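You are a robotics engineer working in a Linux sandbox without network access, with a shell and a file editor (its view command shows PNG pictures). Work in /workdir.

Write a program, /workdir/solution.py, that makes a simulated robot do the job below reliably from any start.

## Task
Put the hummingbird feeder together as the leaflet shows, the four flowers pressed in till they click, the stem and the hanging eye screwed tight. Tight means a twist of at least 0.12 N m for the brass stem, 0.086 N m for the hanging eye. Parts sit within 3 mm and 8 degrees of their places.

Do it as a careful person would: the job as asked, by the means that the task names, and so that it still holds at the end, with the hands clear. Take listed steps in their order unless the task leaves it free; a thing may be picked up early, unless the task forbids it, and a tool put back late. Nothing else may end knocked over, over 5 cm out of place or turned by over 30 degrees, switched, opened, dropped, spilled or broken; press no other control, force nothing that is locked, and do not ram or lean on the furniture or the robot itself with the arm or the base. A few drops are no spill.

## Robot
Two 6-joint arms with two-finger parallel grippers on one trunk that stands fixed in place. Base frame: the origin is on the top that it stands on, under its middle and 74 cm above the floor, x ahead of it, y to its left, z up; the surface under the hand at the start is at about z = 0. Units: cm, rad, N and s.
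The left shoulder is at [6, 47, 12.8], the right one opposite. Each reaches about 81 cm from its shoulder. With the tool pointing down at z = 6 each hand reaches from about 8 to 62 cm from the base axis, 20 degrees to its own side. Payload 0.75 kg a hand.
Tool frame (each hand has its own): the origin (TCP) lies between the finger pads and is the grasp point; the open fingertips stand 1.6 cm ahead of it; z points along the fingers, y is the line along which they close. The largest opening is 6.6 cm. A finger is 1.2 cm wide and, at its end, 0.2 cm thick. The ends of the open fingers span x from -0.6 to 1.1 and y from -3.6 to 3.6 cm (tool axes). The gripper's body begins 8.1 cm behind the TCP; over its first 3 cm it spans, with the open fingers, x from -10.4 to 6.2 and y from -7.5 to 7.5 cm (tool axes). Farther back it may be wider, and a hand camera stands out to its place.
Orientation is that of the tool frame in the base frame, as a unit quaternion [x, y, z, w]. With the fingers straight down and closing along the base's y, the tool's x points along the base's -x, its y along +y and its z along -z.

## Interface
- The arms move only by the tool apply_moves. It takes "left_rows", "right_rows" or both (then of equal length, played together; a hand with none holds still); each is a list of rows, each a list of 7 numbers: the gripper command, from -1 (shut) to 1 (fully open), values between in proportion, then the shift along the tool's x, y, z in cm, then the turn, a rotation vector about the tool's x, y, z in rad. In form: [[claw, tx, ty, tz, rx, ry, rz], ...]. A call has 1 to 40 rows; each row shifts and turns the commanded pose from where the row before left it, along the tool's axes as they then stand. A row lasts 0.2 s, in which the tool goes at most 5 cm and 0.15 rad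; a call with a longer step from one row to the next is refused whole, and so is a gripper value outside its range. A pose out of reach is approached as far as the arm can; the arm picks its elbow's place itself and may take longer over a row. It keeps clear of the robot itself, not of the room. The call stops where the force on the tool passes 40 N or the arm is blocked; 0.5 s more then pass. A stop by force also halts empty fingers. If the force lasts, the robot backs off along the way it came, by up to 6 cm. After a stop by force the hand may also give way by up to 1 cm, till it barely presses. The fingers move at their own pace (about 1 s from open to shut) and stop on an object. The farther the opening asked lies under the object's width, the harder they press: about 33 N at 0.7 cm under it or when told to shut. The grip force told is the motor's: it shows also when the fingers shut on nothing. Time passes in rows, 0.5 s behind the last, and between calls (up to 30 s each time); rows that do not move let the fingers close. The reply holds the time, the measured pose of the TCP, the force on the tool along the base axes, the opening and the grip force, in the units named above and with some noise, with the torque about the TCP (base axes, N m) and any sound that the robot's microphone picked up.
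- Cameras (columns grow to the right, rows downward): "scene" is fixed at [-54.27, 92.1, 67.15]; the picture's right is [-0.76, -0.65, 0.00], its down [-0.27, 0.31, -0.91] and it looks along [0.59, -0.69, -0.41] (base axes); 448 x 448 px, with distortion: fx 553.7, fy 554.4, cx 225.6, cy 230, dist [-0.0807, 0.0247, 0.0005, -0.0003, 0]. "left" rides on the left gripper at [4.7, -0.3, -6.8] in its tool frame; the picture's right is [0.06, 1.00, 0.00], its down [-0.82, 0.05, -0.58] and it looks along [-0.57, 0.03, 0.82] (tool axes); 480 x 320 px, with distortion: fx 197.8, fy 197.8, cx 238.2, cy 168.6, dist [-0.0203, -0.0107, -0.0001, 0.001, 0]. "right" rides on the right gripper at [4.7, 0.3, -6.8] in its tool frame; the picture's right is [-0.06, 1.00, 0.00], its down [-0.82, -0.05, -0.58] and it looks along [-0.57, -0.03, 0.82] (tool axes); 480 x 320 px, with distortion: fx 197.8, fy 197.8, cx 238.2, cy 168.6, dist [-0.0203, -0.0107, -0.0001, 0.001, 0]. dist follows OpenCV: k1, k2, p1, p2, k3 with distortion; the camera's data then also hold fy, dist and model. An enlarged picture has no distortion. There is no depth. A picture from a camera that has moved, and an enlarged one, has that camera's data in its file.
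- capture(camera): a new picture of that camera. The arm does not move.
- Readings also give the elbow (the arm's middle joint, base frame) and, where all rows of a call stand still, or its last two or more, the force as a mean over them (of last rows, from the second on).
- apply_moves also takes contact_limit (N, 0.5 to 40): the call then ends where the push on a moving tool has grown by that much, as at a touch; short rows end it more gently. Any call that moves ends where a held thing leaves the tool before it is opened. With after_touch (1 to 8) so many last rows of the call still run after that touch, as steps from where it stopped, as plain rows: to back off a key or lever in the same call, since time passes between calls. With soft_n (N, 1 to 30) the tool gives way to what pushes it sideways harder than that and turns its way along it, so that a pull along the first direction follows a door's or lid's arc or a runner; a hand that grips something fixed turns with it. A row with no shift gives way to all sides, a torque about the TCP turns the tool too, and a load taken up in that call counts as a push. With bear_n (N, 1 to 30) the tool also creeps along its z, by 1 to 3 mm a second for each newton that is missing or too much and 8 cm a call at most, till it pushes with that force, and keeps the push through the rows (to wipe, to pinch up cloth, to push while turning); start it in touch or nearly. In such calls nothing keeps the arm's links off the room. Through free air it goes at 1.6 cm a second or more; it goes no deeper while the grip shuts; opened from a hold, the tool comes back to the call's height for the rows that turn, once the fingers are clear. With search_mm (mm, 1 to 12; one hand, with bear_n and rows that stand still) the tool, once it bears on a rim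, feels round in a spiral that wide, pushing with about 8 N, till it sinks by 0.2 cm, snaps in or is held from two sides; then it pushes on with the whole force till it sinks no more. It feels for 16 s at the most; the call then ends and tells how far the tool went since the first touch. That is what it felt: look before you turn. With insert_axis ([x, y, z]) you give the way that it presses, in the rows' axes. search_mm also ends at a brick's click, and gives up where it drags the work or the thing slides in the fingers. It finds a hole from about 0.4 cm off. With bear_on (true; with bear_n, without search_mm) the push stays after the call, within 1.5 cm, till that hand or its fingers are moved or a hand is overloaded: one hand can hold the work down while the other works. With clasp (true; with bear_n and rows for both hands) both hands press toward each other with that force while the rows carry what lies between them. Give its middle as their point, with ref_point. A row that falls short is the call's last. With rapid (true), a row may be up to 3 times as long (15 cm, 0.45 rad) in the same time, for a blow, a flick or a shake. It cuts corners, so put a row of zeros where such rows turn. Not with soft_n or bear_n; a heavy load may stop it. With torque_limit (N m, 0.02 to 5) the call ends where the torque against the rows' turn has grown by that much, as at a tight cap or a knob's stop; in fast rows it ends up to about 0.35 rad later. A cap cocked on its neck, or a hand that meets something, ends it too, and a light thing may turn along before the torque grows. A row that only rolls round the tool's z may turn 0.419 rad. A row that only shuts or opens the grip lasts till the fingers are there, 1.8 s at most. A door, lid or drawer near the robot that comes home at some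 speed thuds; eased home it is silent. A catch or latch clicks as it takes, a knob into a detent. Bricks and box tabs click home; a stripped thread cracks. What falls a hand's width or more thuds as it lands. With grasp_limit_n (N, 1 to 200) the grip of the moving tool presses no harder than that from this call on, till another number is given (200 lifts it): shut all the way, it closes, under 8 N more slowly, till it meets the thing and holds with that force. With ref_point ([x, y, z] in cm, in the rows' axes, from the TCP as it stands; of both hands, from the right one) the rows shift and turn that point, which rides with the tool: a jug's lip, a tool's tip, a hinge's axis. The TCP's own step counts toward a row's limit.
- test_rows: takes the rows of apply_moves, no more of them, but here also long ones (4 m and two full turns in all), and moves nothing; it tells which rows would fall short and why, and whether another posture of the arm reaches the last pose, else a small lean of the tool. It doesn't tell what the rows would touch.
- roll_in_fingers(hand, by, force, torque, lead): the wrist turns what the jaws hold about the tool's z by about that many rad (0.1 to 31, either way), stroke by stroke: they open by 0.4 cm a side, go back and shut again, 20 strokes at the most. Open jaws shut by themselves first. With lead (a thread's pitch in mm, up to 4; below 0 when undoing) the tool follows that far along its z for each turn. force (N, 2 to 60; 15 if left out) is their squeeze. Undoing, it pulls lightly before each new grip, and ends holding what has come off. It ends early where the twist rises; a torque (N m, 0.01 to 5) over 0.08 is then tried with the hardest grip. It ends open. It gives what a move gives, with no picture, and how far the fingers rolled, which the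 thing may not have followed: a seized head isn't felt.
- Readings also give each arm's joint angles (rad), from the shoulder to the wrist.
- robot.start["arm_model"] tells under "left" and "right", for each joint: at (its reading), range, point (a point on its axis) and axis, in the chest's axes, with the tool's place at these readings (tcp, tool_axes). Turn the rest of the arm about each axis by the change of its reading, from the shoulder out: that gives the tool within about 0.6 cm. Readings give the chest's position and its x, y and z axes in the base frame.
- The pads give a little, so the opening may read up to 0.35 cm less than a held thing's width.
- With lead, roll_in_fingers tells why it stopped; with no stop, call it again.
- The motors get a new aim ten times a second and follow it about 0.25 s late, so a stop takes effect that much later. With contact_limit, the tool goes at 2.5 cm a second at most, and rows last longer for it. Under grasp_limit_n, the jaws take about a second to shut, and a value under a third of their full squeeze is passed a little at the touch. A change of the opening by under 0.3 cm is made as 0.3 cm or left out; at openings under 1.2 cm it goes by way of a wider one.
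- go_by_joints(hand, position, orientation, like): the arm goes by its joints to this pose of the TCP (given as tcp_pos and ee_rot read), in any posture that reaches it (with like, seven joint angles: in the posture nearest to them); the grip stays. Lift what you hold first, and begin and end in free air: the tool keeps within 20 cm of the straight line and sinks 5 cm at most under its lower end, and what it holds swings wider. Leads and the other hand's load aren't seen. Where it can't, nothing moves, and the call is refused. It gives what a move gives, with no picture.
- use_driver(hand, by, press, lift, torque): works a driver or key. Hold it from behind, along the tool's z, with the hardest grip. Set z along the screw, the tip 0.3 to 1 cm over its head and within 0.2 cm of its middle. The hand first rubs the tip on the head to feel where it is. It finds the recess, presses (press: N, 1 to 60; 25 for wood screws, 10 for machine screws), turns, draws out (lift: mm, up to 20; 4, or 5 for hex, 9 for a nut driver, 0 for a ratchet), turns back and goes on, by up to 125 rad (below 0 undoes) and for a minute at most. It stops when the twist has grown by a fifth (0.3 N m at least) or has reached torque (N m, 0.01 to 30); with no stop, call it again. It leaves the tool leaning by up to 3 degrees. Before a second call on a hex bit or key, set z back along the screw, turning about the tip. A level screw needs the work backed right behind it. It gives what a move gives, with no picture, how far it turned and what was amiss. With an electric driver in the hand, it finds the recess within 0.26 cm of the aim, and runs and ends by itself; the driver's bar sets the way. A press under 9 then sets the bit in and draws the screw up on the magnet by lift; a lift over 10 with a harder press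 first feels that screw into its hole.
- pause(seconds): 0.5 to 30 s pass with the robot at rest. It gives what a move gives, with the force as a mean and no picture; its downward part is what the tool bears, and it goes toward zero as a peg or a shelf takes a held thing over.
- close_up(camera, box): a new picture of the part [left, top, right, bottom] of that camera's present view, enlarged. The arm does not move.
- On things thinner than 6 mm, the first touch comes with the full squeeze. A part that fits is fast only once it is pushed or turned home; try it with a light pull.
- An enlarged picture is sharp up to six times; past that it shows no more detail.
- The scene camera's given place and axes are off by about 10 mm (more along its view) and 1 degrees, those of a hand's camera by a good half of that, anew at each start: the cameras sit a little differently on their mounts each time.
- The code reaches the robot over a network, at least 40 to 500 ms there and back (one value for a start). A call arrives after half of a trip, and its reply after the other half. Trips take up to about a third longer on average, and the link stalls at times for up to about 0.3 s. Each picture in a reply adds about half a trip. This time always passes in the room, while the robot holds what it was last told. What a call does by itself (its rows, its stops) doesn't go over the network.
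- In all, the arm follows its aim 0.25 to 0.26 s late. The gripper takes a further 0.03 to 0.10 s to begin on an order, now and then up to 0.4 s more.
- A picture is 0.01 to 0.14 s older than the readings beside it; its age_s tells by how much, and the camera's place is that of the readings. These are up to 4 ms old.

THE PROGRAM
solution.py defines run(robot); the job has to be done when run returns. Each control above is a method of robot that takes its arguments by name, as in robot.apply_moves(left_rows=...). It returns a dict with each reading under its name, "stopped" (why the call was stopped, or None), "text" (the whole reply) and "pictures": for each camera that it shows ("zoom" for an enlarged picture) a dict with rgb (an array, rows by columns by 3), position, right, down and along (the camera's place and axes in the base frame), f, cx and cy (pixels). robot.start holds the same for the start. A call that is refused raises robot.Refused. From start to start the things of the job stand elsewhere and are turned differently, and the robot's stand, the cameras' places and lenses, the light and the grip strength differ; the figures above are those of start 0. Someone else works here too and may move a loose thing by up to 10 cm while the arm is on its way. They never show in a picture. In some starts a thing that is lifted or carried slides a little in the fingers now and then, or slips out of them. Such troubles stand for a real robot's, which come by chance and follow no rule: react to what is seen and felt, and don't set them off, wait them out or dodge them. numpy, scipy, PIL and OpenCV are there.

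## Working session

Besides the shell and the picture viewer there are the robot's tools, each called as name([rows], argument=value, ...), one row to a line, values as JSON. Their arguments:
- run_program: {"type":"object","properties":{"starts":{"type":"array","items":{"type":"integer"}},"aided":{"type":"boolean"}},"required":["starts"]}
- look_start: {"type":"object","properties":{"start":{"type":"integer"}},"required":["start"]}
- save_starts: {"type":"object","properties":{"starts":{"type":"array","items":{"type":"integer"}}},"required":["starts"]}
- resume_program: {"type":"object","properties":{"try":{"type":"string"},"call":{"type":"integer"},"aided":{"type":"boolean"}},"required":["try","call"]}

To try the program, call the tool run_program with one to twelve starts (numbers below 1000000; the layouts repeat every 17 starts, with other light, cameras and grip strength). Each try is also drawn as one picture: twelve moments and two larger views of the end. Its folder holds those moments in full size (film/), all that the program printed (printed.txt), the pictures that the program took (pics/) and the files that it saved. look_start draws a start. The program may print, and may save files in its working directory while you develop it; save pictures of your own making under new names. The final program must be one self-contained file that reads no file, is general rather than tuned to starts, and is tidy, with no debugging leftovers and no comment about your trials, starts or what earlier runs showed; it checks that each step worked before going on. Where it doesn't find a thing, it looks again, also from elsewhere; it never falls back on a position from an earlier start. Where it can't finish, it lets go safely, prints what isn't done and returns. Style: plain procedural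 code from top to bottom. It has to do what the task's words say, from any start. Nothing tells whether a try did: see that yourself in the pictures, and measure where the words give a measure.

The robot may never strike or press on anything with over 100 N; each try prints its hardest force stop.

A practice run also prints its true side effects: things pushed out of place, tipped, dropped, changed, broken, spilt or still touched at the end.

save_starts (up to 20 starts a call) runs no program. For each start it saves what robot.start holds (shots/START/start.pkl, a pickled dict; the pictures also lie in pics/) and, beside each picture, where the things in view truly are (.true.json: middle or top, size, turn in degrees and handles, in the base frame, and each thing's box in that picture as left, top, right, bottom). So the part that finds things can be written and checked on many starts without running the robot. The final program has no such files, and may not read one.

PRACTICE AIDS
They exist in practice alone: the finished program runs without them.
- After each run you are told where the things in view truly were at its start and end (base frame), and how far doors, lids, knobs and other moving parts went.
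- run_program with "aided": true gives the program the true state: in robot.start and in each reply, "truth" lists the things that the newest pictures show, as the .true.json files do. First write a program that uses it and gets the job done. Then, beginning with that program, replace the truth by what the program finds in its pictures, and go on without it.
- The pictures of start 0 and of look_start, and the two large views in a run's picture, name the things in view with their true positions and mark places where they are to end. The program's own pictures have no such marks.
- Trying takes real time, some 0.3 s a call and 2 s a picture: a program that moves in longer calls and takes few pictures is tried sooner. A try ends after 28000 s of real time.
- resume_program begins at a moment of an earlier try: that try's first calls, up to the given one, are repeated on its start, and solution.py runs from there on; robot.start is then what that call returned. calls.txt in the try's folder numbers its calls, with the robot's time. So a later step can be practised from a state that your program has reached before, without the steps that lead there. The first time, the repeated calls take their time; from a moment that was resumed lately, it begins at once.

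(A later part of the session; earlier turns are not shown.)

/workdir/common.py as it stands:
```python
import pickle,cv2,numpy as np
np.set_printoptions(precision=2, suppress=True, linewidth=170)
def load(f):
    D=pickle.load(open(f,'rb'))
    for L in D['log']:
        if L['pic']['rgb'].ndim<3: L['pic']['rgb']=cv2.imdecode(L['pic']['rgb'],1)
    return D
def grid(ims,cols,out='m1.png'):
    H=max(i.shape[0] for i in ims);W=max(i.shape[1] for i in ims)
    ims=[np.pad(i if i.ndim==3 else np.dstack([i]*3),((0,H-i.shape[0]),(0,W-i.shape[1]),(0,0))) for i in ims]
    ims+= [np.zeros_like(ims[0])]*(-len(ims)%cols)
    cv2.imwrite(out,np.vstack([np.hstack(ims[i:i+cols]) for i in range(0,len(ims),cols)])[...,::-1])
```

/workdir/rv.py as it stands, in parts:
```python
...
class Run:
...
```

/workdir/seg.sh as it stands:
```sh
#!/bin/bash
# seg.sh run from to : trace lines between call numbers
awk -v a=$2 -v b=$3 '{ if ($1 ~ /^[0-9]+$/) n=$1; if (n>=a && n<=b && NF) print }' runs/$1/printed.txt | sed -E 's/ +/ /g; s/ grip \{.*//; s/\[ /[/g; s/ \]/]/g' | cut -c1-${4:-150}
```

```bash
cd /workdir && ls runs | tail -20 && ls start0/pics && ./seg.sh 034_start7 0 2000 140 | grep -v "sink:\|bear:" | head -150
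```

```text
031_start13
031_start14
031_start15
031_start16
031_start9
032_start12
032_start13
032_start9
033_start10
033_start12
033_start13
033_start15
033_start8
033_start9
034_start0
034_start14
034_start15
034_start16
034_start2
034_start7
000_left.json
000_left.png
000_right.json
000_right.png
000_scene.json
000_scene.png
 52 127 take_stock: cover0[21 28] dish1[29 6] moat179[16 11] stem0[22 -14] flower0[41 16] flower0[38 -20] flower0[37 -27] flower53[21 -30] e
 52 127 set_dish =====
 52 127 choose_site: [18. 0. 0.]
 52 127 take moat
 58 166 identify: left 1.45 moat [15.98 10.54 0.87] t0 | true t0 err [-0.92 0.24 -0.13]
 64 177 identify: left 1.60 moat [15.97 10.57 0.84] t1 | true t0 err [-0.93 0.27 -0.16]
 67 179 sight_standing: 0.86 moat [15.99 10.55 0.89] t1 | true t0 err [-0.91 0.25 -0.11]
 83 196 sight_held: 0.82 moat [15.97 10.99 5.05] t1 | true t0 err [-0.93 0.29 -0.05] held [0.55 0.02 2.07] ax [-0. -0.01]
 83 196 take: L tip [15.76 11.12 4.56] push -8.8 w 5.27 True skew 0.00 foot [0.55 0.02 2.07]
 83 196 put_down moat
 101 226 put_down: moat [7.49 13.15 1.] t0 | true t0 err [-0.81 0.15 -0.]
 101 226 take dish
 106 238 identify: left 1.18 dish [28.89 6.34 2.79] t1 | true t0 err [-0.81 0.34 -0.21]
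 108 240 sight_standing: 0.49 dish [28.81 6.51 3.22] t1 | true t0 err [-0.89 0.51 0.22]
 118 250 sight_held: 0.46 dish [28.57 6.66 7.04] t2 | true t0 err [-0.83 0.46 -0.06] held [-0.01 0.01 4.3] ax [0.03 0.]
 118 250 take: L tip [28.45 6.83 6.84] push -8.6 w 1.68 True skew -0.03 foot [-0.01 0.01 4.3]
 118 250 put_down dish
 133 270 put_down: dish [17.94 -0.21 2.95] t0 | true t0 err [-0.86 0.29 -0.05]
 133 270 fit_cover =====
 133 270 take cover
 138 281 identify: left 1.59 cover [21.21 28.26 1.22] t0 | true t0 err [-0.89 0.36 -0.18]
 140 282 sight_standing: 0.63 cover [21.21 28.25 1.27] t1 | true t0 err [-0.89 0.35 -0.13]
 151 294 sight_held: 0.51 cover [21.09 28.52 5.22] t1 | true t0 err [-0.91 0.32 -0.08] held [0.14 0.03 2.83] ax [-0. 0.01]
 151 294 take: L tip [20.94 28.6 5.15] push -9.1 w 3.20 True skew 0.00 foot [0.14 0.03 2.83]
 154 303 enter cover
 158 310 sight_held: 0.54 cover [17.91 -0.28 8.81] t0 | true t1 err [-0.69 0.32 -0.09] held [0.13 0.04 2.84] ax [-0. 0.01]
 160 310 sight_across: 0.71 cover [17.94 -0.31 8.89] t0 | true t1 err [-0.66 0.29 -0.01]
 160 310 sight_feeder: 0.62 dish [18.11 -0.48 3.43] t1 | true t0 err [-0.69 0.02 0.43] lean [0. -0.02]
 160 310 aim: move [-0.21 0.12 -3.26] true [-0.17 -0.15 -3.5]
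 201 353 sight_feeder: 0.69 cover [17.86 -0.28 3.32] t1 | true t0 err [-0.74 0.32 -0.18] lean [0.01 0.01]
 201 353 set_flower =====
 201 353 take flower
 209 372 identify: right 1.67 flower [37.43 -26.92 1.12] t0 | true t0 err [-0.47 0.28 0.02]
 212 374 sight_standing: 0.84 flower [37.44 -26.91 1.1] t0 | true t0 err [-0.46 0.29 -0.]
 225 387 sight_held: 0.83 flower [37.35 -27.02 5.11] t0 | true t0 err [-0.45 0.28 0.01] held [0.25 -0. 2.7] ax [-0. 0.]
 225 387 take: R tip [37.31 -27.05 5.16] push -7.1 w 2.65 True skew 0.00 foot [0.25 -0. 2.7]
 225 387 enter flower
 231 396 sight_held: 0.76 flower [18.81 -3.37 6.76] t1 | true t0 err [-0.69 0.03 -0.04] held [0.35 0.04 2.11] ax [-0.02 -0.]
 231 396 sight_feeder: 0.67 cover [17.85 -0.45 3.38] t0 | true t0 err [-0.75 0.15 -0.12] lean [-0. 0.]
 231 396 aim: move [1.73 0.15 -2.52] true z -2.50
 250 418 press_flower =====
 256 424 sight_feeder: 0.64 cover [18.03 -0.49 3.32] t0 | true t0 err [-0.77 0.11 -0.18] lean [0. -0.]
 256 424 sight_standing: 0.87 flower [18.78 -5.14 3.49] t0 | true t0 err [-0.72 0.16 -0.01]
 269 439 heard: snap
 274 445 set_flower =====
 274 445 take flower
 281 460 identify: left 1.61 flower [41.12 16.19 0.92] t0 | true t0 err [-0.88 0.49 -0.18]
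 284 462 sight_standing: 0.84 flower [41.12 16.2 0.93] t1 | true t0 err [-0.88 0.5 -0.17]
 294 472 sight_held: 0.82 flower [41.27 16.15 5.69] t1 | true t1 err [-0.83 0.55 -0.21] held [0.01 0.07 2.67] ax [0.02 -0.01]
 294 472 take: L tip [41.08 16.35 5.71] push -5.1 w 2.65 True skew -0.02 foot [0.01 0.07 2.67]
 294 472 enter flower
 300 481 sight_held: 0.78 flower [17.15 2.36 6.25] t2 | true t1 err [-0.75 0.36 -0.05] held [0.19 0.01 2.72] ax [-0.01 -0.01]
 300 481 sight_feeder: 0.66 cover [18.01 -0.33 3.37] t0 | true t0 err [-0.79 0.27 -0.13] lean [0. 0.01]
 300 481 aim: move [1.91 -0.05 -2.05] true z -1.90
 316 499 press_flower =====
 322 505 sight_feeder: 0.71 cover [18. -0.17 3.35] t0 | true t0 err [-0.8 0.23 -0.15] lean [-0. 0.01]
 322 505 sight_standing: 0.83 flower [17.27 4.53 3.48] t0 | true t0 err [-0.83 0.23 -0.02]
 338 522 heard: snap
 344 529 set_flower =====
 344 529 take flower
 351 545 identify: right 1.64 flower [38.4 -19.96 1.08] t0 | true t0 err [-0.5 0.24 -0.02]
 354 547 sight_standing: 0.83 flower [38.41 -19.96 1.07] t0 | true t0 err [-0.49 0.24 -0.03]
 366 559 sight_held: 0.81 flower [38.27 -20.09 4.84] t0 | true t0 err [-0.53 0.31 -0.06] held [0.29 0.06 2.79] ax [-0. -0.01]
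 366 559 take: R tip [38.31 -20.12 4.98] push -6.7 w 2.71 True skew 0.00 foot [0.29 0.06 2.79]
 366 559 enter flower
 372 570 sight_held: 0.79 flower [14.82 -0.22 6.17] t1 | true t0 err [-0.68 0.08 -0.03] held [0.31 0.04 2.74] ax [-0.01 -0.01]
 372 570 sight_feeder: 0.63 cover [18.06 -0.32 3.37] t0 | true t0 err [-0.74 0.08 -0.13] lean [0. 0.]
 372 570 aim: move [1.62 0.02 -1.93] true z -1.90
 387 589 press_flower =====
 393 595 sight_feeder: 0.63 cover [18.04 -0.42 3.36] t0 | true t0 err [-0.66 0.08 -0.14] lean [0. 0.]
 393 595 sight_standing: 0.85 flower [13.39 -1.2 3.5] t0 | true t0 err [-0.71 0.1 -0.]
 406 610 heard: snap
 411 616 set_flower =====
 411 616 take flower
 418 632 identify: right 1.69 flower [20.56 -30.36 0.99] t48 | true t53 err [-0.34 0.04 0.09]
 421 637 sight_standing: 0.81 flower [20.54 -30.44 1.02] t48 | true t53 err [-0.36 -0.04 0.12]
 433 649 sight_held: 0.80 flower [20.14 -30.77 4.75] t47 | true t52 err [-0.46 -0.17 0.15] held [-0.15 0.04 2.75] ax [0.22 -0.01]
 433 649 take: R tip [20.15 -31.01 4.74] push -6.5 w 2.65 True skew -0.22 foot [-0.15 0.04 2.75]
 433 649 enter flower
 439 662 sight_held: 0.75 flower [20.05 0.24 6.13] t2 | true t6 err [-0.65 0.04 0.13] held [-0.18 0.06 2.75] ax [0.24 -0.02]
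 439 662 sight_feeder: 0.66 cover [17.92 -0.52 3.31] t1 | true t0 err [-0.78 -0.02 -0.19] lean [-0.02 0.]
 439 662 aim: move [2.52 0.13 -1.88] true z -1.50
 455 682 press_flower =====
 461 689 sight_feeder: 0.64 cover [17.81 -0.46 3.33] t0 | true t0 err [-0.79 0.04 -0.17] lean [-0. 0.]
 461 689 sight_standing: 0.86 flower [22.44 0.29 3.49] t0 | true t0 err [-0.76 0.09 -0.01]
 474 704 heard: snap
 479 710 fit_screw =====
 479 710 take stem
 484 720 identify: right 1.74 stem [22.27 -14.18 7.24] t0 | true t0 err [-0.63 0.22 -0.06]
 487 722 sight_standing: 0.81 stem [22.3 -14.19 7.19] t0 | true t0 err [-0.6 0.21 -0.11]
 497 733 sight_held: 0.73 stem [22.19 -14.14 10.59] t2 | true t1 err [-0.51 0.36 -0.31] held [0.09 -0.03 7.1] ax [-0.01 0.01]
 497 733 take: R tip [22.08 -14.41 10.44] push -6.5 w 1.31 True skew 0.01 foot [0.09 -0.03 7.1]
 497 733 enter stem
 499 741 sight_feeder: 0.71 cover [17.81 -0.45 3.29] t0 | true t0 err [-0.79 0.05 -0.21] lean [-0.01 -0.]
 499 741 hold_feeder =====
 520 770 sight_held: 0.71 stem [16.32 -1.21 13.16] t0 | true t1 err [-0.98 -0.11 -0.34] held [0.09 0. 7.12] ax [-0.02 0.]
 520 770 sight_feeder: 0.68 cover [17.82 -0.52 3.29] t0 | true t0 err [-0.78 0.08 -0.21] lean [-0. 0.]
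 520 770 aim: move [1.64 -0.07 -1.73] true [1.38 -0.16 -1.9]
 530 781 sight_held: 0.72 stem [17.78 -0.59 10.76] t1 | true t1 err [-0.92 -0.09 -0.44] held [0.21 0.01 7.12] ax [-0.04 0.01]
 530 781 sight_feeder: 0.62 cover [17.87 -0.59 3.52] t0 | true t1 err [-0.83 0.01 0.02] lean [0.01 -0.]
 530 781 in_line: True
 530 781 screw_down =====
 532 796 roll: q5 2.25 Mz 0.05 R tip [17.8 -0.22 10.47] push 14.6 w 1.31 other 19
 539 804 sight_standing: 0.69 stem [17.69 -0.39 10.94] t0 | true t0 err [-0.81 0.01 -0.06]
 547 824 roll: q5 2.27 Mz 0.08 R tip [17.66 -0.23 10.54] push 11.6 w 1.29 other 18
 553 831 sight_standing: 0.76 stem [17.62 -0.36 10.88] t0 | true t0 err [-0.78 0.04 -0.12]
 562 854 roll: q5 2.27 Mz 0.07 R tip [17.65 -0.3 10.33] push 6.7 w 1.31 other 18
 570 862 sight_standing: 0.77 stem [17.57 -0.38 10.81] t0 | true t0 err [-0.73 0.02 -0.09]
 582 888 roll: q5 2.28 Mz 0.08 R tip [17.56 -0.28 10.44] push 13.1 w 1.31 other 16
 589 894 sight_standing: 0.75 stem [17.5 -0.34 10.77] t0 | true t0 err [-0.8 0.06 -0.03]
 603 923 roll: q5 2.27 Mz 0.08 R tip [17.6 -0.38 10.19] push 12.2 w 1.31 other 17
 610 930 sight_standing: 0.69 stem [17.48 -0.39 10.69] t0 | true t0 err [-0.82 0.01 -0.01]
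 615 948 roll: q5 2.27 Mz 0.07 R tip [17.59 -0.62 10.21] push 13.3 w 1.31 other 18
 621 955 sight_standing: 0.74 stem [17.43 -0.44 10.65] t0 | true t0 err [-0.77 0.06 -0.05]
 629 976 roll: q5 2.27 Mz 0.08 R tip [17.5 -0.51 10.06] push 4.2 w 1.29 other 18
 634 982 sight_standing: 0.76 stem [17.34 -0.42 10.51] t0 | true t0 err [-0.76 -0.02 -0.09]
 643 1005 roll: q5 2.27 Mz 0.05 R tip [17.45 -0.57 10.12] push 7.1 w 1.31 other 18
 649 1012 sight_standing: 0.76 stem [17.24 -0.46 10.42] t0 | true t0 err [-0.76 0.04 -0.08]
 655 1017 stopped: stopped in row 9 (right hand): the torque grew by the amount asked; the commanded pose is 
 655 1021 roll: q5 -1.22 Mz -0.12 R tip [17.27 -0.41 10.09] push 3.6 w 1.29 other 1
 660 1025 sight_standing: 0.79 stem [17.27 -0.47 10.55] t0 | true t0 err [-0.73 0.03 0.05]
 682 1046 stopped: stopped in row 3 (right hand): the torque grew by the amount asked; the commanded pose is 
 682 1047 roll: q5 -2.25 Mz -0.06 R tip [17.23 -0.58 10.18] push 5.8 w 1.31 other 1
 683 1048 tighten_stem =====
 686 1051 sight_feeder: 0.72 cover [17.28 -0.58 3.22] t0 | true t0 err [-0.82 0.02 -0.28] lean [0. 0.01]
 698 1069 sight_feeder: 0.57 cover [17.43 -0.64 3.42] t0 | true t0 err [-0.67 0.16 0.02] lean [0.01 0.]
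 721 1109 fit_moat =====
 721 1109 take moat
 729 1133 identify: left 1.80 moat [7.45 13.23 0.84] t1 | true t0 err [-0.85 0.23 -0.16]
 732 1135 sight_standing: 0.85 moat [7.48 13.21 0.91] t1 | true t0 err [-0.82 0.21 -0.09]
 746 1150 sight_held: 0.79 moat [7.42 13.44 4.77] t0 | true t0 err [-0.88 0.24 -0.03] held [0.19 0.07 2.25] ax [-0.01 -0.01]
 746 1150 take: L tip [7.41 13.31 4.47] push -8.5 w 5.20 True skew 0.01 foot [0.19 0.07 2.25]
 746 1150 enter moat
 751 1157 sight_held: 0.77 moat [19.63 1.49 19.79] t1 | true t0 err [-0.67 0.39 -0.11] held [0.21 0.08 2.25] ax [-0.01 -0.01]
 751 1157 sight_feeder: 0.77 cover [16.84 -0.17 3.41] t0 | true t0 err [-0.76 0.33 0.01] lean [0.01 0.01]
 751 1157 aim: move [3.04 -0.81 -2.63] true [3.04 -0.76 -2.7]
 781 1188 sight_standing: 0.82 moat [16.86 -0.25 14.17] t1 | true t0 err [-0.74 0.35 -0.13]
 781 1188 sight_feeder: 0.52 cover [16.82 -0.38 3.45] t0 | true t0 err [-0.78 0.32 -0.05] lean [-0. -0.]
 781 1188 fit_screw =====
 781 1188 take eye
 787 1208 identify: right 1.58 eye [37.77 -15.97 0.72] t103 | true t105 err [-0.53 0.33 0.02]
 790 1212 sight_standing: 0.75 eye [37.78 -16.01 0.71] t103 | true t105 err [-0.52 0.29 0.01]
 800 1222 sight_held: 0.73 eye [37.74 -16.33 3.56] t105 | true t105 err [-0.46 0.17 -0.24] held [1.12 0.02 1.53] ax [-0.92 -0.01]
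 800 1222 take: R tip [37.76 -14.89 3.61] push -7.7 w 1.96 False skew 1.18 foot [1.12 0.02 1.53]
 800 1222 put_down eye
 813 1248 put_down: eye [35.04 -16.92 2.15] t0 | true t0 err [-0.86 1.08 -0.05]
 813 1248 take eye
 820 1262 identify: right 1.45 eye [35.4 -17.76 2.06] t1 | true t0 err [-0.5 0.24 -0.14]
 823 1265 sight_standing: 0.72 eye [35.38 -17.8 2.12] t2 | true t0 err [-0.52 0.2 -0.08]
 835 1277 sight_held: 0.73 eye [35.2 -18.03 5.55] t2 | true t1 err [-0.6 0.17 -0.05] held [0.21 0.01 1.89] ax [0.03 0.01]
```

View /workdir/start0/pics/000_scene.png

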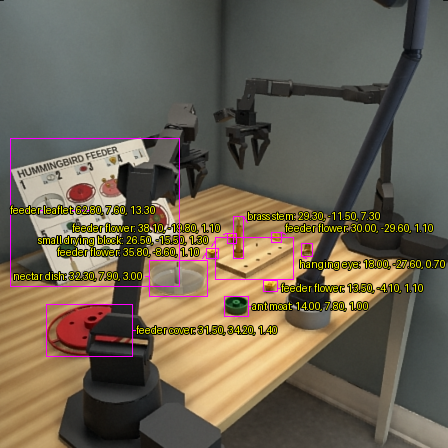

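```bash
cd /workdir && ./seg.sh 034_start7 835 2000 140 | grep -v "sink:\|bear:" | head -90; grep -h "Setback\|Not done\|put together" runs/034_start*/printed.txt
```

```text
 835 1277 sight_held: 0.73 eye [35.2 -18.03 5.55] t2 | true t1 err [-0.6 0.17 -0.05] held [0.21 0.01 1.89] ax [0.03 0.01]
 835 1277 take: R tip [35.21 -18.06 3.74] push -6.7 w 1.77 True skew -0.03 foot [0.21 0.01 1.89]
 835 1277 enter eye
Setback: the right arm finds no way
 835 1277 free_hands =====
 836 1279 put_down eye
 848 1295 put_down: eye [37.42 -27.23 2.15] t0 | true t0 err [-0.38 0.27 -0.05]
 852 1302 look_around =====
 904 1424 sight_feeder: 0.71 cover [16.78 -0.54 3.27] t0 | true t0 err [-0.82 0.16 -0.23] lean [-0. 0.01]
 904 1424 look_around: cover0[17 -1] dish0[17 -1] moat0[17 -1] stem0[17 -1] flower0[17 4] flower0[12 0] flower0[17 -5] flower0[21 -1] eye1[3
 904 1424 fit_screw =====
 904 1424 take eye
 909 1435 identify: right 1.40 eye [37.41 -27.21 1.99] t1 | true t0 err [-0.39 0.29 -0.21]
 912 1437 sight_standing: 0.73 eye [37.38 -27.21 2.05] t2 | true t0 err [-0.42 0.29 -0.15]
 923 1448 sight_held: 0.73 eye [37.16 -27.53 5.58] t2 | true t1 err [-0.44 0.27 -0.02] held [0.03 0.01 1.75] ax [0.05 0.01]
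 923 1448 take: R tip [37. -27.66 3.64] push -6.6 w 1.75 True skew -0.05 foot [0.03 0.01 1.75]
 923 1448 enter eye
Setback: the right arm finds no way
 923 1448 free_hands =====
 924 1450 put_down eye
 935 1466 put_down: eye [37.3 -32.2 2.15] t0 | true t0 err [-0.3 0.3 -0.05]
 939 1472 look_around =====
 991 1595 sight_feeder: 0.72 cover [16.76 -0.52 3.33] t0 | true t0 err [-0.84 0.18 -0.17] lean [0. 0.]
 991 1595 look_around: cover0[17 -1] dish0[17 -1] moat0[17 -1] stem0[17 -1] flower0[17 4] flower0[12 0] flower0[17 -5] flower0[21 -1] eye1[3
 991 1595 fit_screw =====
 991 1595 take eye
 996 1606 identify: right 1.47 eye [37.27 -32.29 2.02] t0 | true t0 err [-0.33 0.21 -0.18]
 999 1609 sight_standing: 0.73 eye [37.21 -32.26 2.1] t2 | true t0 err [-0.39 0.24 -0.1]
1009 1619 sight_held: 0.74 eye [36.97 -32.47 5.36] t1 | true t1 err [-0.43 0.23 -0.04] held [0.22 0.04 1.74] ax [0.03 -0.01]
1009 1619 take: R tip [36.93 -32.5 3.41] push -7.3 w 1.75 True skew -0.03 foot [0.22 0.04 1.74]
1009 1619 enter eye
Setback: the right arm finds no way
1009 1619 free_hands =====
1010 1621 put_down eye
1020 1637 put_down: eye [40.01 -34.36 2.15] t0 | true t0 err [-0.29 0.34 -0.05]
1024 1644 look_around =====
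1076 1767 sight_feeder: 0.71 cover [16.75 -0.49 3.22] t0 | true t0 err [-0.85 0.21 -0.28] lean [-0. 0.]
1076 1767 look_around: cover0[17 -1] dish0[17 -1] moat0[17 -1] stem0[17 -1] flower0[17 4] flower0[12 0] flower0[17 -5] flower0[21 -1] eye1[4
1076 1767 fit_screw =====
1076 1767 take eye
1081 1777 identify: right 1.41 eye [39.97 -34.4 2.] t1 | true t0 err [-0.33 0.3 -0.2]
1084 1779 sight_standing: 0.72 eye [39.98 -34.41 2.12] t1 | true t0 err [-0.32 0.29 -0.08]
1094 1790 sight_held: 0.69 eye [39.51 -34.69 5.07] t2 | true t2 err [-0.49 0.21 0.07] held [0.16 0.03 1.71] ax [0.07 -0.01]
1094 1790 take: R tip [39.45 -34.71 3.08] push -7.6 w 1.75 True skew -0.07 foot [0.16 0.03 1.71]
1094 1790 enter eye
Setback: the right arm finds no way
1094 1790 free_hands =====
1095 1792 put_down eye
1107 1810 put_down: eye [42.48 -44.48 2.15] t0 | true t0 err [-0.22 0.22 -0.05]
1111 1819 look_around =====
1163 1941 sight_feeder: 0.72 cover [16.79 -0.53 3.25] t0 | true t0 err [-0.81 0.17 -0.25] lean [-0. 0.01]
1163 1941 look_around: cover0[17 -1] dish0[17 -1] moat0[17 -1] stem0[17 -1] flower0[17 4] flower0[12 0] flower0[17 -5] flower0[21 -1] eye0[4
1163 1941 fit_screw =====
1163 1941 take eye
1168 1952 identify: right 1.30 eye [42.51 -44.42 2.07] t0 | true t0 err [-0.19 0.28 -0.13]
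1171 1954 sight_standing: 0.69 eye [42.5 -44.41 1.99] t1 | true t0 err [-0.2 0.29 -0.21]
1181 1964 sight_held: 0.71 eye [41.8 -44.48 4.68] t3 | true t2 err [-0.3 0.22 -0.02] held [0.19 0.06 1.57] ax [0.05 -0.01]
1181 1964 take: R tip [41.74 -44.5 2.56] push -6.4 w 1.75 True skew -0.05 foot [0.19 0.06 1.57]
1181 1964 enter eye
Setback: the right arm finds no way
1181 1964 free_hands =====
1182 1966 put_down eye
1192 1982 put_down: eye [44.79 -44.45 2.15] t0 | true t0 err [-0.21 0.25 -0.05]
1196 1990 look_around =====
1248 2112 sight_feeder: 0.72 cover [16.75 -0.52 3.24] t0 | true t0 err [-0.85 0.18 -0.26] lean [-0. 0.01]
1248 2112 look_around: cover0[17 -1] dish0[17 -1] moat0[17 -1] stem0[17 -1] flower0[17 4] flower0[12 0] flower0[17 -5] flower0[21 -1] eye0[4
1248 2112 fit_screw =====
1248 2112 take eye
1253 2124 identify: right 1.33 eye [44.73 -44.4 2.01] t0 | true t0 err [-0.27 0.3 -0.19]
1256 2126 sight_standing: 0.65 eye [44.64 -44.51 2.1] t1 | true t0 err [-0.36 0.19 -0.1]
1265 2135 sight_held: 0.73 eye [44.29 -44.58 4.46] t2 | true t2 err [-0.31 0.22 -0.04] held [0. 0.01 1.55] ax [0.06 0.01]
1265 2135 take: R tip [44.09 -44.72 2.32] push -7.8 w 1.73 True skew -0.06 foot [0. 0.01 1.55]
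1265 2135 enter eye
Setback: the right arm finds no way
1265 2135 free_hands =====
1266 2137 put_down eye
1276 2152 put_down: eye [47.57 -47.06 2.15] t0 | true t0 err [-0.23 0.34 -0.05]
1280 2162 look_around =====
1332 2284 sight_feeder: 0.72 cover [16.77 -0.46 3.21] t0 | true t0 err [-0.83 0.24 -0.29] lean [-0. 0.01]
1332 2284 look_around: cover0[17 0] dish0[17 0] moat0[17 0] stem0[17 0] flower0[17 4] flower0[12 0] flower0[17 -5] flower0[21 -1] eye0[48 -4
1332 2284 fit_screw =====
1332 2284 take eye
1337 2297 identify: right 1.32 eye [47.54 -47.05 2.04] t0 | true t0 err [-0.26 0.35 -0.16]
1340 2299 sight_standing: 0.68 eye [47.51 -47.14 2.04] t0 | true t0 err [-0.29 0.26 -0.16]
1350 2308 sight_held: 0.71 eye [46.96 -47.15 4.6] t2 | true t2 err [-0.24 0.25 -0.1] held [0.18 0. 1.56] ax [0.04 0.]
1350 2308 take: R tip [46.86 -47.18 2.46] push -7.5 w 1.75 True skew -0.04 foot [0.18 0. 1.56]
1350 2308 enter eye
Setback: the right arm finds no way
1350 2308 free_hands =====
1351 2311 put_down eye
Setback: the moat does not sit on the stem's shoulder
Setback: no moat is to be seen
Setback: no moat is to be seen
Setback: no moat is to be seen
Setback: no moat is to be seen
Setback: no moat is to be seen
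Setback: no moat is to be seen
Setback: no moat is to be seen
Setback: no moat is to be seen
Setback: no moat is to be seen
Setback: no moat is to be seen
Setback: no moat is to be seen
Not done: moat, eye
Setback: the stem does not sit in the fingers as it should
Setback: the right arm was stopped: stopped in row 4 (left hand): the force on the tool passed its limit at 91 N (the readings are from after the stop); the commanded pose is now the measured one
Setback: the right arm finds no way
Setback: the right hand finds no room to fit the eye
Setback: the right arm finds no way
Setback: the right hand finds no room to fit the eye
Setback: the right hand finds no room to fit the eye
Setback: the right hand finds no room to fit the eye
Setback: the right hand finds no room to fit the eye
Setback: the right arm finds no way
Setback: the right hand finds no room to fit the eye
Setback: the right hand finds no room to fit the eye
Not done: eye
Setback: the flower is not where it was
Setback: the eye does not go into its seat
Setback: the fingers missed the eye
Setback: no eye is to be seen
Setback: no eye is to be seen
Setback: no eye is to be seen
Setback: no eye is to be seen
Setback: no eye is to be seen
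Setback: no eye is to be seen
Setback: no eye is to be seen
Setback: no eye is to be seen
Setback: no eye is to be seen
Not done: eye
Setback: the left arm was stopped: stopped in row 5 (left hand): the held thing left the tool; the commanded pose is now the measured one
Setback: the flower is not where it was
Setback: the stem does not sit in the fingers as it should
The feeder is put together.
Setback: the right arm was stopped: stopped in row 1 (right hand): the held thing left the tool; the commanded pose is now the measured one
Setback: the eye does not come to its seat
The feeder is put together.
Setback: the right arm finds no way
Setback: the right arm finds no way
Setback: the right arm finds no way
Setback: the right arm finds no way
Setback: the right arm finds no way
Setback: the right arm finds no way
Setback: the right arm finds no way
Setback: the right arm finds no way
Setback: the right arm finds no way
The feeder is put together.
```

```bash
cd /workdir && grep -n "91 N\|passed its limit" runs/034_start14/printed.txt | cut -c1-120; cat cl.py; cat rv.py | head -40
```

```text
185: 857  1532    stopped: stopped in row 4 (left hand): the force on the tool passed its limit at 91 N (the readings
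186:Setback: the right arm was stopped: stopped in row 4 (left hand): the force on the tool passed its limit at 91 N (th
"""raw calls: cl.py run a b [hand]"""
from rv import *
R=Run(sys.argv[1])
for n in range(int(sys.argv[2]),int(sys.argv[3])+1):
    name,kw,r=R.log[n-1]
    try: R.at(n)
    except KeyError: pass
    hs=[h for h in C.HANDS if h+'_rows' in kw] or sys.argv[4:]
    print(n,name[:7],'%.1f'%r.get('clock',0),*['%s rows %d tip %s push %.1f w %.2f F %s M %s'%(h[0],len(kw.get(h+'_rows',[])),C.placed(C.TIP,C.tool_pose(h)),C.push(h),C.opening(h),r[h+'_wrist_force'],r[h+'_moment']) for h in (C.HANDS if '-b' in sys.argv else hs) if h+'_moment' in r],*r['heard'],(r.get('stopped') or '')[:60])
"""view fits of a full run: python3 rv.py run n1 n2 ..."""
from off import *
from common import grid
import copy
class Run:
    def __init__(s, name):
        s.name = name; s.D = pickle.load(open(glob.glob('runs/%s/log.pkl' % name)[0], 'rb')); s.log = s.D['log']
    def at(s, n):
        """state and view at picture call n"""
        C.begin(Fake(s.D['start'])); C.state.update(copy.deepcopy(s.D['fixed']))
        C.state['reading'] = next((r for _, _, r in s.log[:n][::-1] if 'left_joint angles' in r), s.D['start'])
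        name, kw, r = s.log[n - 1]; C.state.update(copy.deepcopy(r.get('state', {}))); C.state['errors'] = s.D['fixed']['errors']
        if not r['pictures']: return None
        v = C.make_view(kw['camera'], dec(list(r['pictures'].values())[0])); v['truth'] = r.get('truth') or []; v['n'] = n
        return v
    def events(s, n): return [e for e in s.D['events'] if e[0] == n]
def full(v, items, k=2, text=''):
    im = cv2.resize(np.clip(v['rgb'], 0, 255).astype(np.uint8), None, fx=k, fy=k, interpolation=cv2.INTER_CUBIC)
    for (m, p), cl in zip(items, [(0, 255, 255), (255, 0, 255), (0, 255, 0)] * 3):
        for x, y in (C.outline(m, p, v)[2] + .5) * k - .5: cv2.circle(im, (int(x * 8), int(y * 8)), 7, cl, -1, cv2.LINE_AA, 3)
    cv2.putText(im, text, (2, 14), 0, 0.5, (255, 255, 255), 1, cv2.LINE_AA); return im
def items_of(R, n):
    out = []
    for _, name, pose, kind in R.events(n):
        if name in ('sight_held', 'sight_loose', 'sight_standing', 'sight_across'): out.append((C.single(kind), pose))
        if name == 'sight_feeder': out.append((C.shape(*[(k, round(p['seat'][0][2], 1)) for k in ('cover', 'dish', 'stem', 'moat') for p in C.fitted(k)]), pose))
    return out
if __name__ == '__main__':
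    ims = []; crop = False
    for a in sys.argv[1:]:
        if a == '-c': crop = True
        elif '_' in a: R = Run(a)
        else:
            v = R.at(int(a)); it = items_of(R, int(a))
            ims.append(draw(v, it[:1], 400, text=a) if crop else full(v, it, 1.5, R.name + ' ' + a))
    grid(ims, 4 if crop else 2)
```

```bash
cd /workdir && ./seg.sh 034_start14 780 875 150; python3 cl.py 034_start14 846 858 -b | cut -c1-260; ls runs/034_start14; tail -30 runs/034_start14/printed.txt | grep -v '^ *$' | cut -c1-200
```

```text
 783 1411 sight_standing: 0.82 stem [17.09 3.93 10.66] t0 | true t0 err [0.19 -0.17 -0.04]
 798 1431 sink: True gap 0.04 R tip [17.26 4.02 10.4] push 1.4 w 4.00
 803 1446 roll: q5 2.33 Mz 0.07 R tip [17.11 4.15 10.28] push 19.4 w 1.30 other 16
 809 1453 sight_standing: 0.81 stem [17.11 3.95 10.61] t0 | true t0 err [0.21 -0.15 -0.09]
 817 1463 sink: True gap 0.00 R tip [17.14 3.94 10.31] push -1.9 w 4.00
 820 1478 roll: q5 2.33 Mz 0.07 R tip [17.22 3.97 10.14] push 9.3 w 1.30 other 17
 826 1485 sight_standing: 0.78 stem [17.09 3.96 10.61] t0 | true t0 err [0.19 -0.14 0.01]
 830 1490 sink: True gap 0.05 R tip [17. 3.83 10.36] push 0.8 w 4.00
 834 1506 roll: q5 2.33 Mz 0.07 R tip [17.19 3.81 10.24] push 14.8 w 1.31 other 17
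 842 1515 sight_standing: 0.80 stem [17.01 3.91 10.53] t1 | true t0 err [0.21 -0.19 0.03]
 847 1521 sink: True gap 0.04 R tip [17.04 3.8 10.28] push -1.0 w 4.01
 850 1523 stopped: stopped in row 9 (right hand): the torque grew by the amount asked; the commanded pose is 
 850 1527 roll: q5 -1.29 Mz -0.08 R tip [16.96 3.96 10.06] push 10.0 w 1.31 other 3
 856 1532 sight_standing: 0.81 stem [17.02 3.84 10.51] t0 | true t0 err [0.22 -0.16 0.01]
 857 1532 stopped: stopped in row 4 (left hand): the force on the tool passed its limit at 91 N (the readings
Setback: the right arm was stopped: stopped in row 4 (left hand): the force on the tool passed its limit at 91 N (the readings are from after the stop
 857 1535 free_hands =====
 866 1565 look_around =====
846 apply_m 1520.0 l rows 0 tip [18.49  8.91  3.58] push 15.9 w 0.00 F [0.4, -0.5, 16.0] M [-0.13, 0.09, -0.03] r rows 2 tip [17.05  3.81 10.33] push -1.5 w 4.01 F [-2.9, -11.3, -2.0] M [0.3, -0.16, -0.01] 
847 apply_m 1521.1 l rows 0 tip [18.49  8.91  3.58] push 14.9 w 0.00 F [0.1, 0.3, 15.3] M [-0.09, 0.09, -0.03] r rows 2 tip [17.04  3.8  10.28] push -1.0 w 4.01 F [-2.7, -13.0, -1.2] M [0.16, -0.1, -0.01] 
848 apply_m 1522.5 l rows 0 tip [18.48  8.9   3.59] push 14.6 w 0.00 F [0.4, -1.2, 14.7] M [-0.11, 0.16, -0.05] r rows 1 tip [16.88  3.81 10.09] push 1.1 w 1.30 F [-4.7, -16.9, 0.7] M [0.3, -0.07, 0.03] 
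849 apply_m 1523.4 l rows 0 tip [18.48  8.91  3.58] push 15.0 w 0.00 F [0.0, -0.3, 15.3] M [-0.16, 0.22, 0.0] r rows 1 tip [16.88  3.82 10.08] push 5.7 w 1.30 F [-1.5, 0.3, 6.4] M [-0.39, -0.01, 0.03] 
850 apply_m 1527.4 l rows 0 tip [18.46  8.87  3.59] push 3.2 w 0.00 F [1.2, 0.4, 3.5] M [0.07, 0.06, -0.11] r rows 34 tip [16.96  3.96 10.06] push 10.0 w 1.31 F [3.0, 13.1, 9.4] M [0.19, -0.17, -0.08] stopped in row 9 (right hand): the torque grew by the amoun
851 apply_m 1528.4 l rows 0 tip [18.47  8.86  3.61] push 2.0 w 0.00 F [2.0, 0.8, 2.3] M [0.08, 0.11, -0.12] r rows 1 tip [16.96  3.94 10.06] push 2.3 w 1.31 F [1.9, 9.3, 2.5] M [-0.2, -0.12, 0.02] 
852 apply_m 1529.7 l rows 0 tip [18.45  8.85  3.62] push 0.8 w 0.00 F [1.6, -0.7, 0.8] M [0.04, 0.13, -0.13] r rows 1 tip [16.93  3.95 10.05] push 1.0 w 4.01 F [2.4, 9.5, 1.4] M [-0.29, -0.04, 0.01] 
853 apply_m 1531.2 l rows 0 tip [18.46  8.86  3.62] push 1.1 w 0.00 F [0.6, -1.2, 1.1] M [0.05, 0.15, -0.15] r rows 4 tip [16.89  4.06  9.74] push 3.1 w 4.01 F [5.8, 20.8, 3.3] M [-0.3, 0.15, 0.0] 
854 apply_m 1532.4 l rows 0 tip [18.46  8.86  3.62] push 0.9 w 0.00 F [1.2, -0.1, 1.1] M [0.05, 0.17, -0.14] r rows 2 tip [16.87  3.9  11.58] push 2.1 w 4.01 F [4.3, 22.2, 2.8] M [-0.18, 0.02, 0.04] 
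855 capture 0.0 
856 close_u 0.0 
857 apply_m 1535.1 l rows 0 tip [18.81  8.64  4.18] push 4.1 w 0.00 F [1.0, 0.5, 4.2] M [0.05, -0.04, -0.07] r rows 4 tip [16.63  3.91 12.01] push 1.7 w 4.01 F [0.8, 4.0, 2.3] M [-0.29, -0.01, -0.05] stopped in row 4 (left hand): the force on the tool passed i
858 apply_m 1537.3 l rows 6 tip [18.72 10.62  9.75] push -8.5 w 0.00 F [-0.3, 0.2, -8.5] M [0.0, 0.15, -0.04] r rows 0 tip [16.64  3.91 12.  ] push 1.8 w 4.01 F [0.5, 3.2, 2.4] M [-0.28, -0.01, -0.03] 
calls.txt
film
film.png
log.pkl
pics
printed.txt
solution.py
 calls 1932 real 3682 cpu 182 clock 3779.8
```

```bash
cd /workdir && cat > q1.py <<'E'
from rv import *
R=Run('034_start14')
for n in [809,826,842,855,856]+list(range(866,925)):
    name,kw,r=R.log[n-1]
    if r.get('truth') and (n<860 or n%9==0):
        print(n,' | '.join('%s %s t%s y%s'%(t['name'].split()[-1],np.round(t['centre'],2),t.get('tilt'),t.get('turn')) for t in r['truth'] if any(k in t['name'] for k in('cover','block','stem','dish'))))
print([k for k in r['truth'][0]] if r.get('truth') else '')
E
python3 q1.py; sed -n 855,860p runs/034_start14/calls.txt | cut -c1-400
```

```text
809 dish [16.9  4.1  3. ] t0 yNone | cover [16.9  4.1  3.5] t0 yNone | stem [16.9  4.1 10.7] t0 yNone | block [ 21.  -13.1   1.3] t0 yNone
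826 dish [16.9  4.1  3. ] t0 yNone | cover [16.9  4.1  3.5] t0 yNone | stem [16.9  4.1 10.6] t0 yNone | block [ 21.  -13.1   1.3] t0 yNone
842 dish [16.8  4.   3. ] t0 yNone | cover [16.8  4.   3.5] t0 yNone | stem [16.8  4.1 10.5] t0 yNone | block [ 21.  -13.1   1.3] t0 yNone
855 dish [16.8  4.   3. ] t0 yNone | cover [16.8  4.   3.5] t0 yNone | stem [16.8  4.  10.5] t0 yNone | block [ 21.  -13.1   1.3] t0 yNone
856 dish [16.8  4.   3. ] t0 yNone | cover [16.8  4.   3.5] t0 yNone | stem [16.8  4.  10.5] t0 yNone | block [ 21.  -13.1   1.3] t0 yNone
873 dish [15.3  3.2  3.7] t7 yNone | cover [15.3  3.2  4.2] t7 yNone | stem [15.2  4.2 11.2] t7 yNone | block [ 20.9 -13.3   1.3] t0 yNone
882 dish [15.3  3.2  3.7] t7 yNone | cover [15.3  3.2  4.2] t7 yNone | stem [15.2  4.2 11.2] t7 yNone | block [ 20.9 -13.3   1.3] t0 yNone
891 dish [15.3  3.2  3.7] t7 yNone | cover [15.3  3.2  4.2] t7 yNone | stem [15.2  4.2 11.2] t7 yNone | block [ 20.9 -13.3   1.3] t0 yNone
900 dish [15.3  3.2  3.7] t7 yNone | cover [15.3  3.2  4.2] t7 yNone | stem [15.2  4.2 11.2] t7 yNone | block [ 20.9 -13.3   1.3] t0 yNone
909 dish [15.3  3.2  3.7] t7 yNone | cover [15.3  3.2  4.2] t7 yNone | stem [15.2  4.2 11.2] t7 yNone | block [ 20.9 -13.3   1.3] t0 yNone
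918 dish [15.3  3.2  3.7] t7 yNone | cover [15.3  3.2  4.2] t7 yNone | stem [15.2  4.2 11.2] t7 yNone | block [ 20.9 -13.3   1.3] t0 yNone
['name', 'centre', 'size', 'yaw', 'tilt', 'foot_top_z']
855 1532.6 s capture
856 1533.0 s close_up
857 1535.1 s apply_moves
858 1537.3 s apply_moves
859 1538.8 s apply_moves
860 1540.8 s apply_moves
```

```bash
cd /workdir && grep -n "Setback" runs/034_start15/printed.txt | head -4 | cut -c1-100; awk 'NR>=215 && NR<=300' runs/034_start15/printed.txt | sed -E 's/ +/ /g; s/ grip \{.*//; s/\[ /[/g; s/ \]/]/g' | cut -c1-150
```

```text
73:Setback: the flower is not where it was
252:Setback: the eye does not go into its seat
282:Setback: the fingers missed the eye
288:Setback: no eye is to be seen
 966 1605 aim: move [1.54 0.11 -2.56] true [1.64 0.2 -2.5]
 988 1630 sink: False gap 0.17 L tip [21.7 0.17 16.03] push 14.5 w 1.77
 990 1630 sight_held: 0.47 eye [21.75 0.23 17.91] t8 | true t0 err [0.15 0.23 -0.19] held [-0.06 0.03 1.79] ax [0.16 -0.]
 990 1630 sight_feeder: 0.60 cover [21.63 0.23 3.39] t1 | true t0 err [0.03 0.23 -0.11] lean [-0.01 -0.]
 990 1630 in_line: False
 994 1634 sight_held: 0.47 eye [23.12 0.79 20.67] t9 | true t1 err [0.02 0.09 -0.13] held [0.15 -0.1 1.78] ax [0.17 0.]
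 994 1634 sight_feeder: 0.63 cover [21.64 0.23 3.33] t0 | true t0 err [-0.06 0.23 -0.17] lean [-0.01 0.]
 994 1634 aim: move [1.95 -0.01 -2.46] true [1.55 0.24 -2.4]
1012 1655 sink: False gap 0.53 L tip [21.53 0.08 16.36] push 10.9 w 1.77
1016 1658 sight_held: 0.57 eye [22.96 1.02 20.63] t5 | true t8 err [-0.14 0.12 0.03] held [0.43 -0.01 1.67] ax [0.08 -0.01]
1016 1658 sight_feeder: 0.68 cover [21.64 0.27 3.35] t0 | true t0 err [0.04 0.27 -0.15] lean [-0. 0.]
1016 1658 aim: move [1.35 0.29 -2.38] true [1.7 0.4 -2.1]
1035 1680 sink: False gap 0.29 L tip [21.68 0.18 16.01] push 12.2 w 1.76
1037 1680 sight_held: 0.47 eye [21.61 0.2 17.95] t10 | true t0 err [0.01 0.2 -0.15] held [-0.03 0.02 1.71] ax [0.25 0.01]
1037 1680 sight_feeder: 0.58 cover [21.66 0.29 3.48] t1 | true t0 err [0.06 0.29 -0.02] lean [-0.01 -0.]
1037 1680 in_line: False
1041 1684 sight_held: 0.51 eye [23.1 1.17 20.6] t6 | true t0 err [0.1 0.17 -0.1] held [-0.03 -0.03 1.74] ax [0.18 0.02]
1041 1684 sight_feeder: 0.65 cover [21.61 0.33 3.37] t0 | true t0 err [0.01 0.23 -0.13] lean [-0.01 0.]
1041 1684 aim: move [1.96 0.24 -2.34] true [1.61 0.43 -2.4]
1053 1698 sink: False gap 0.45 L tip [21.33 0.28 16.32] push 19.8 w 1.77
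1055 1698 sight_held: 0.49 eye [21.69 0.64 17.19] t2 | true t4 err [0.29 0.54 -1.21] held [-0.42 0.21 2.73] ax [0.2 0.02]
1055 1698 sight_feeder: 0.50 cover [21.5 0.24 3.34] t0 | true t0 err [-0.1 0.24 -0.16] lean [0. 0.]
1055 1698 in_line: False
1059 1702 sight_held: 0.63 eye [23.12 1.4 18.87] t2 | true t1 err [0.32 0.4 -1.93] held [-0.5 0.22 3.33] ax [0.21 -0.]
1059 1702 sight_feeder: 0.67 cover [21.59 0.27 3.36] t0 | true t0 err [-0.01 0.27 -0.14] lean [-0. 0.]
1059 1702 aim: move [1.94 0.63 -0.61] true [1.45 0.59 -2.3]
1070 1716 sink: True gap 0.00 L tip [21.09 -0.1 17.52] push -2.0 w 1.76
1072 1716 sight_held: 0.50 eye [21.18 0.32 17.8] t1 | true t3 err [-0.02 0.52 -1.9] held [-0.28 0.4 3.34] ax [0.2 -0.01]
1072 1716 sight_feeder: 0.49 cover [21.49 0.22 3.43] t0 | true t0 err [-0.11 0.22 -0.07] lean [-0. -0.]
1072 1716 in_line: False
1076 1719 sight_held: 0.54 eye [23.18 1.12 20.53] t2 | true t4 err [0.08 0.42 -2.37] held [-0.52 0.28 3.86] ax [0.21 0.01]
1076 1719 sight_feeder: 0.67 cover [21.57 0.24 3.38] t0 | true t0 err [-0.03 0.24 -0.12] lean [-0. 0.]
1076 1719 aim: move [1.85 0.24 -2.25] true [1.64 0.23 -4.5]
1098 1747 sink: True gap -0.03 L tip [21.05 -0.02 18.04] push -5.1 w 1.76
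1100 1747 sight_held: 0.56 eye [21.18 0.55 17.76] t1 | true t3 err [-0.02 0.65 -2.44] held [-0.46 0.51 3.88] ax [0.19 -0.]
1100 1747 sight_feeder: 0.58 cover [21.59 0.28 3.4] t0 | true t0 err [-0.01 0.18 -0.1] lean [-0.01 0.]
1100 1747 in_line: False
Setback: the eye does not go into its seat
1101 1749 free_hands =====
1107 1766 put_down eye
1121 1787 sink: True gap 0.02 L tip [29.59 15.11 1.25] push 1.6 w 1.76
1123 1790 put_down: eye [29.44 15.69 2.15] t0 | true t0 err [-0.06 0.79 -0.05]
1127 1801 look_around =====
1179 1925 sight_feeder: 0.77 cover [21.36 0.43 2.95] t1 | true t0 err [-0.14 0.53 -0.55] lean [-0.01 0.01]
1179 1925 look_around: cover0[21 0] dish0[21 0] flower0[17 0] flower0[22 -4] moat0[21 0] stem0[21 0] flower0[26 1] flower0[21 5] eye0[29 15]
1179 1925 fit_screw =====
1179 1925 take eye
1184 1939 identify: left 1.58 eye [29.43 15.25 2.02] t1 | true t0 err [-0.07 0.35 -0.18]
1187 1942 sight_standing: 0.69 eye [29.4 15.25 1.99] t2 | true t0 err [-0.1 0.35 -0.21]
1195 1952 sink: True gap 0.05 L tip [29.32 15.3 0.23] push 4.6 w 3.96
1199 1954 sight_held: 0.60 eye [29.14 15.77 5.87] t1 | true t0 err [-0.06 0.47 -0.53] held [0.08 0.09 2.17] ax [0.01 0.01]
1199 1954 take: L tip [29.08 15.54 4.34] push -7.5 w 1.76 True skew -0.01 foot [0.08 0.09 2.17]
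1199 1954 enter eye
1202 1960 sight_feeder: 0.62 cover [21.45 0.15 3.33] t0 | true t0 err [-0.05 0.25 -0.17] lean [-0. 0.]
1202 1960 hold_feeder =====
1223 1994 sink: False gap 1.40 R tip [25.54 -3.15 3.39] push 18.9 w 0.00
1226 1995 sight_held: 0.56 eye [23.07 1.11 20.34] t1 | true t1 err [0.27 0.31 -0.96] held [-0.01 0.16 2.59] ax [-0. -0.]
1226 1995 sight_feeder: 0.58 cover [21.45 0.39 3.35] t0 | true t0 err [-0.05 0.19 -0.05] lean [-0. 0.]
1226 1995 aim: move [1.74 0.15 -2.09] true [1.42 0.16 -2.9]
1247 2019 sink: True gap -0.18 L tip [21.14 0.09 16.46] push -3.1 w 1.76
1249 2019 sight_held: 0.48 eye [21.4 0.24 17.58] t2 | true t1 err [0.3 0.34 -0.92] held [-0.01 0.11 2.57] ax [0. -0.02]
1249 2019 sight_feeder: 0.59 cover [21.47 0.56 3.45] t0 | true t0 err [-0.03 0.26 0.05] lean [-0. 0.]
1249 2019 in_line: True
1249 2019 screw_down =====
1253 2030 roll: q5 1.58 Mz 0.07 L tip [21.08 -0.15 16.24] push 16.1 w 1.76 other 18
1261 2037 sight_standing: 0.44 eye [21.31 -0.22 18.19] t0 | true t72 err [-0.49 2.18 2.29]
1285 2066 sink: True gap -0.20 L tip [21.29 -0.22 16.18] push -2.2 w 3.96
Setback: the fingers missed the eye
1286 2068 free_hands =====
1297 2096 look_around =====
1349 2221 sight_feeder: 0.75 cover [21.38 0.55 3.19] t1 | true t0 err [-0.12 0.25 -0.31] lean [-0.01 -0.]
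1349 2221 look_around: cover0[21 1] dish0[21 1] flower0[17 0] flower0[22 -4] moat0[21 1] stem0[21 1] flower0[26 1] flower0[21 5]
1349 2221 fit_screw =====
Setback: no eye is to be seen
1349 2221 free_hands =====
1351 2234 look_around =====
1403 2358 sight_feeder: 0.76 cover [21.32 0.55 3.29] t1 | true t0 err [-0.18 0.25 -0.21] lean [-0.01 -0.01]
1403 2358 look_around: cover0[21 1] dish0[21 1] flower0[17 0] flower0[22 -4] moat0[21 1] stem0[21 1] flower0[26 1] flower0[21 5]
1403 2358 fit_screw =====
Setback: no eye is to be seen
1403 2358 free_hands =====
1405 2376 look_around =====
1457 2500 sight_feeder: 0.75 cover [21.33 0.53 3.21] t1 | true t0 err [-0.17 0.23 -0.29] lean [-0.01 -0.]
1457 2500 look_around: cover0[21 1] dish0[21 1] flower0[17 0] flower0[22 -4] moat0[21 1] stem0[21 1] flower0[26 1] flower0[21 5]
1457 2500 fit_screw =====
Setback: no eye is to be seen
```

```bash
cd /workdir && grep -l "search_mm" runs/*/solution.py | tr '\n' ' '; echo; for r in 032_start9 032_start12 032_start13 033_start8 033_start9 033_start10 033_start12 033_start13 033_start15 034_start2 034_start7 034_start16; do echo "== $r"; awk '/enter eye/{f=1} f&&/(aim:|in_line|sight_held|roll:|sink: .*w 1\.7)/{print} /roll:/{f=0}' runs/$r/printed.txt | sed -E 's/ +/ /g; s/\[ /[/g; s/ \]/]/g' | tail -6 | cut -c1-130; done
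```

```text
runs/011_start8/solution.py 
== 032_start9
== 032_start12
== 032_start13
== 033_start8
== 033_start9
== 033_start10
== 033_start12
 759 1254 sight_held: 0.71 eye [7.57 -14.03 3.92] t2 | true t3 err [0.27 -0.33 -0.08] held [0.47 0.03 1.72] ax [0.05 -0.02]
 766 1262 sink: False gap 0.93 R tip [7.55 -14.6 0.11] push 9.4 w 1.74
== 033_start13
 751 1285 sight_held: 0.70 eye [17.03 1.95 20.49] t0 | true t1 err [0.83 0.15 -0.11] held [0.12 0.02 1.69] ax [0.02 -0.]
 751 1285 aim: move [1.59 -0. -2.23] true [1.65 0. -2.2]
 769 1307 sink: False gap 0.08 R tip [18.88 1.53 15.98] push 11.4 w 1.75
 771 1307 sight_held: 0.71 eye [18.73 1.6 17.98] t0 | true t0 err [0.93 0.1 -0.12] held [0.14 -0.03 1.69] ax [0.02 0.]
 771 1307 aim: move [-0.02 -0.02 0.39] true [0.02 -0.1 0.3]
== 033_start15
== 034_start2
1034 1612 sight_held: 0.63 eye [15.6 0.69 19.95] t7 | true t1 err [-0.7 0.19 -0.55] held [0.09 -0. 2.31] ax [-0.11 0.]
1034 1612 aim: move [1.5 0.06 -1.75] true [1.33 0.02 -2.1]
1044 1626 sink: True gap 0.03 R tip [17.67 0.16 16.33] push -3.3 w 1.79
1046 1626 sight_held: 0.56 eye [17.46 0.25 17.82] t3 | true t7 err [-0.64 0.15 -0.48] held [0.05 -0.04 2.24] ax [-0.08 0.01]
1046 1626 in_line: True
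1050 1635 roll: q5 1.51 Mz 0.04 R tip [17.53 0.38 16.37] push 9.2 w 1.76 other -0
== 034_start7
1635 2885 sight_held: 0.72 eye [15.07 -0.26 21.02] t3 | true t1 err [-0.73 0.04 0.02] held [0.35 0.05 1.64] ax [0.06 -0.]
1635 2885 aim: move [1.86 -0.08 -2.84] true [1.87 -0.09 -2.6]
1658 2910 sink: False gap 0.38 R tip [16.87 -0.71 16.] push 12.9 w 1.75
1660 2910 sight_held: 0.65 eye [16.72 -0.69 17.66] t1 | true t0 err [-0.98 0.11 -0.44] held [0.15 0.02 2.03] ax [0.04 0.01]
1660 2910 in_line: True
1661 2918 roll: q5 1.56 Mz 0.09 R tip [17.02 -0.68 15.84] push 18.9 w 1.75 other 16
== 034_start16
1100 2028 sight_held: 0.57 eye [15.92 -0.5 21.05] t2 | true t1 err [-0.18 0.3 -0.25] held [0.1 -0.02 2.95] ax [0.07 -0.01]
1100 2028 aim: move [1.8 0.12 -2.79] true [1.65 -0.01 -2.9]
1128 2062 sink: False gap 0.09 R tip [17.67 -0.93 17.11] push 12.8 w 1.76
1130 2062 sight_held: 0.54 eye [17.81 -0.93 17.84] t8 | true t0 err [0.01 0.17 -0.26] held [0.06 -0.04 2.94] ax [0.19 0.]
1130 2062 in_line: True
1131 2070 roll: q5 1.52 Mz 0.04 R tip [17.61 -0.76 16.98] push 17.0 w 1.76 other 20
```

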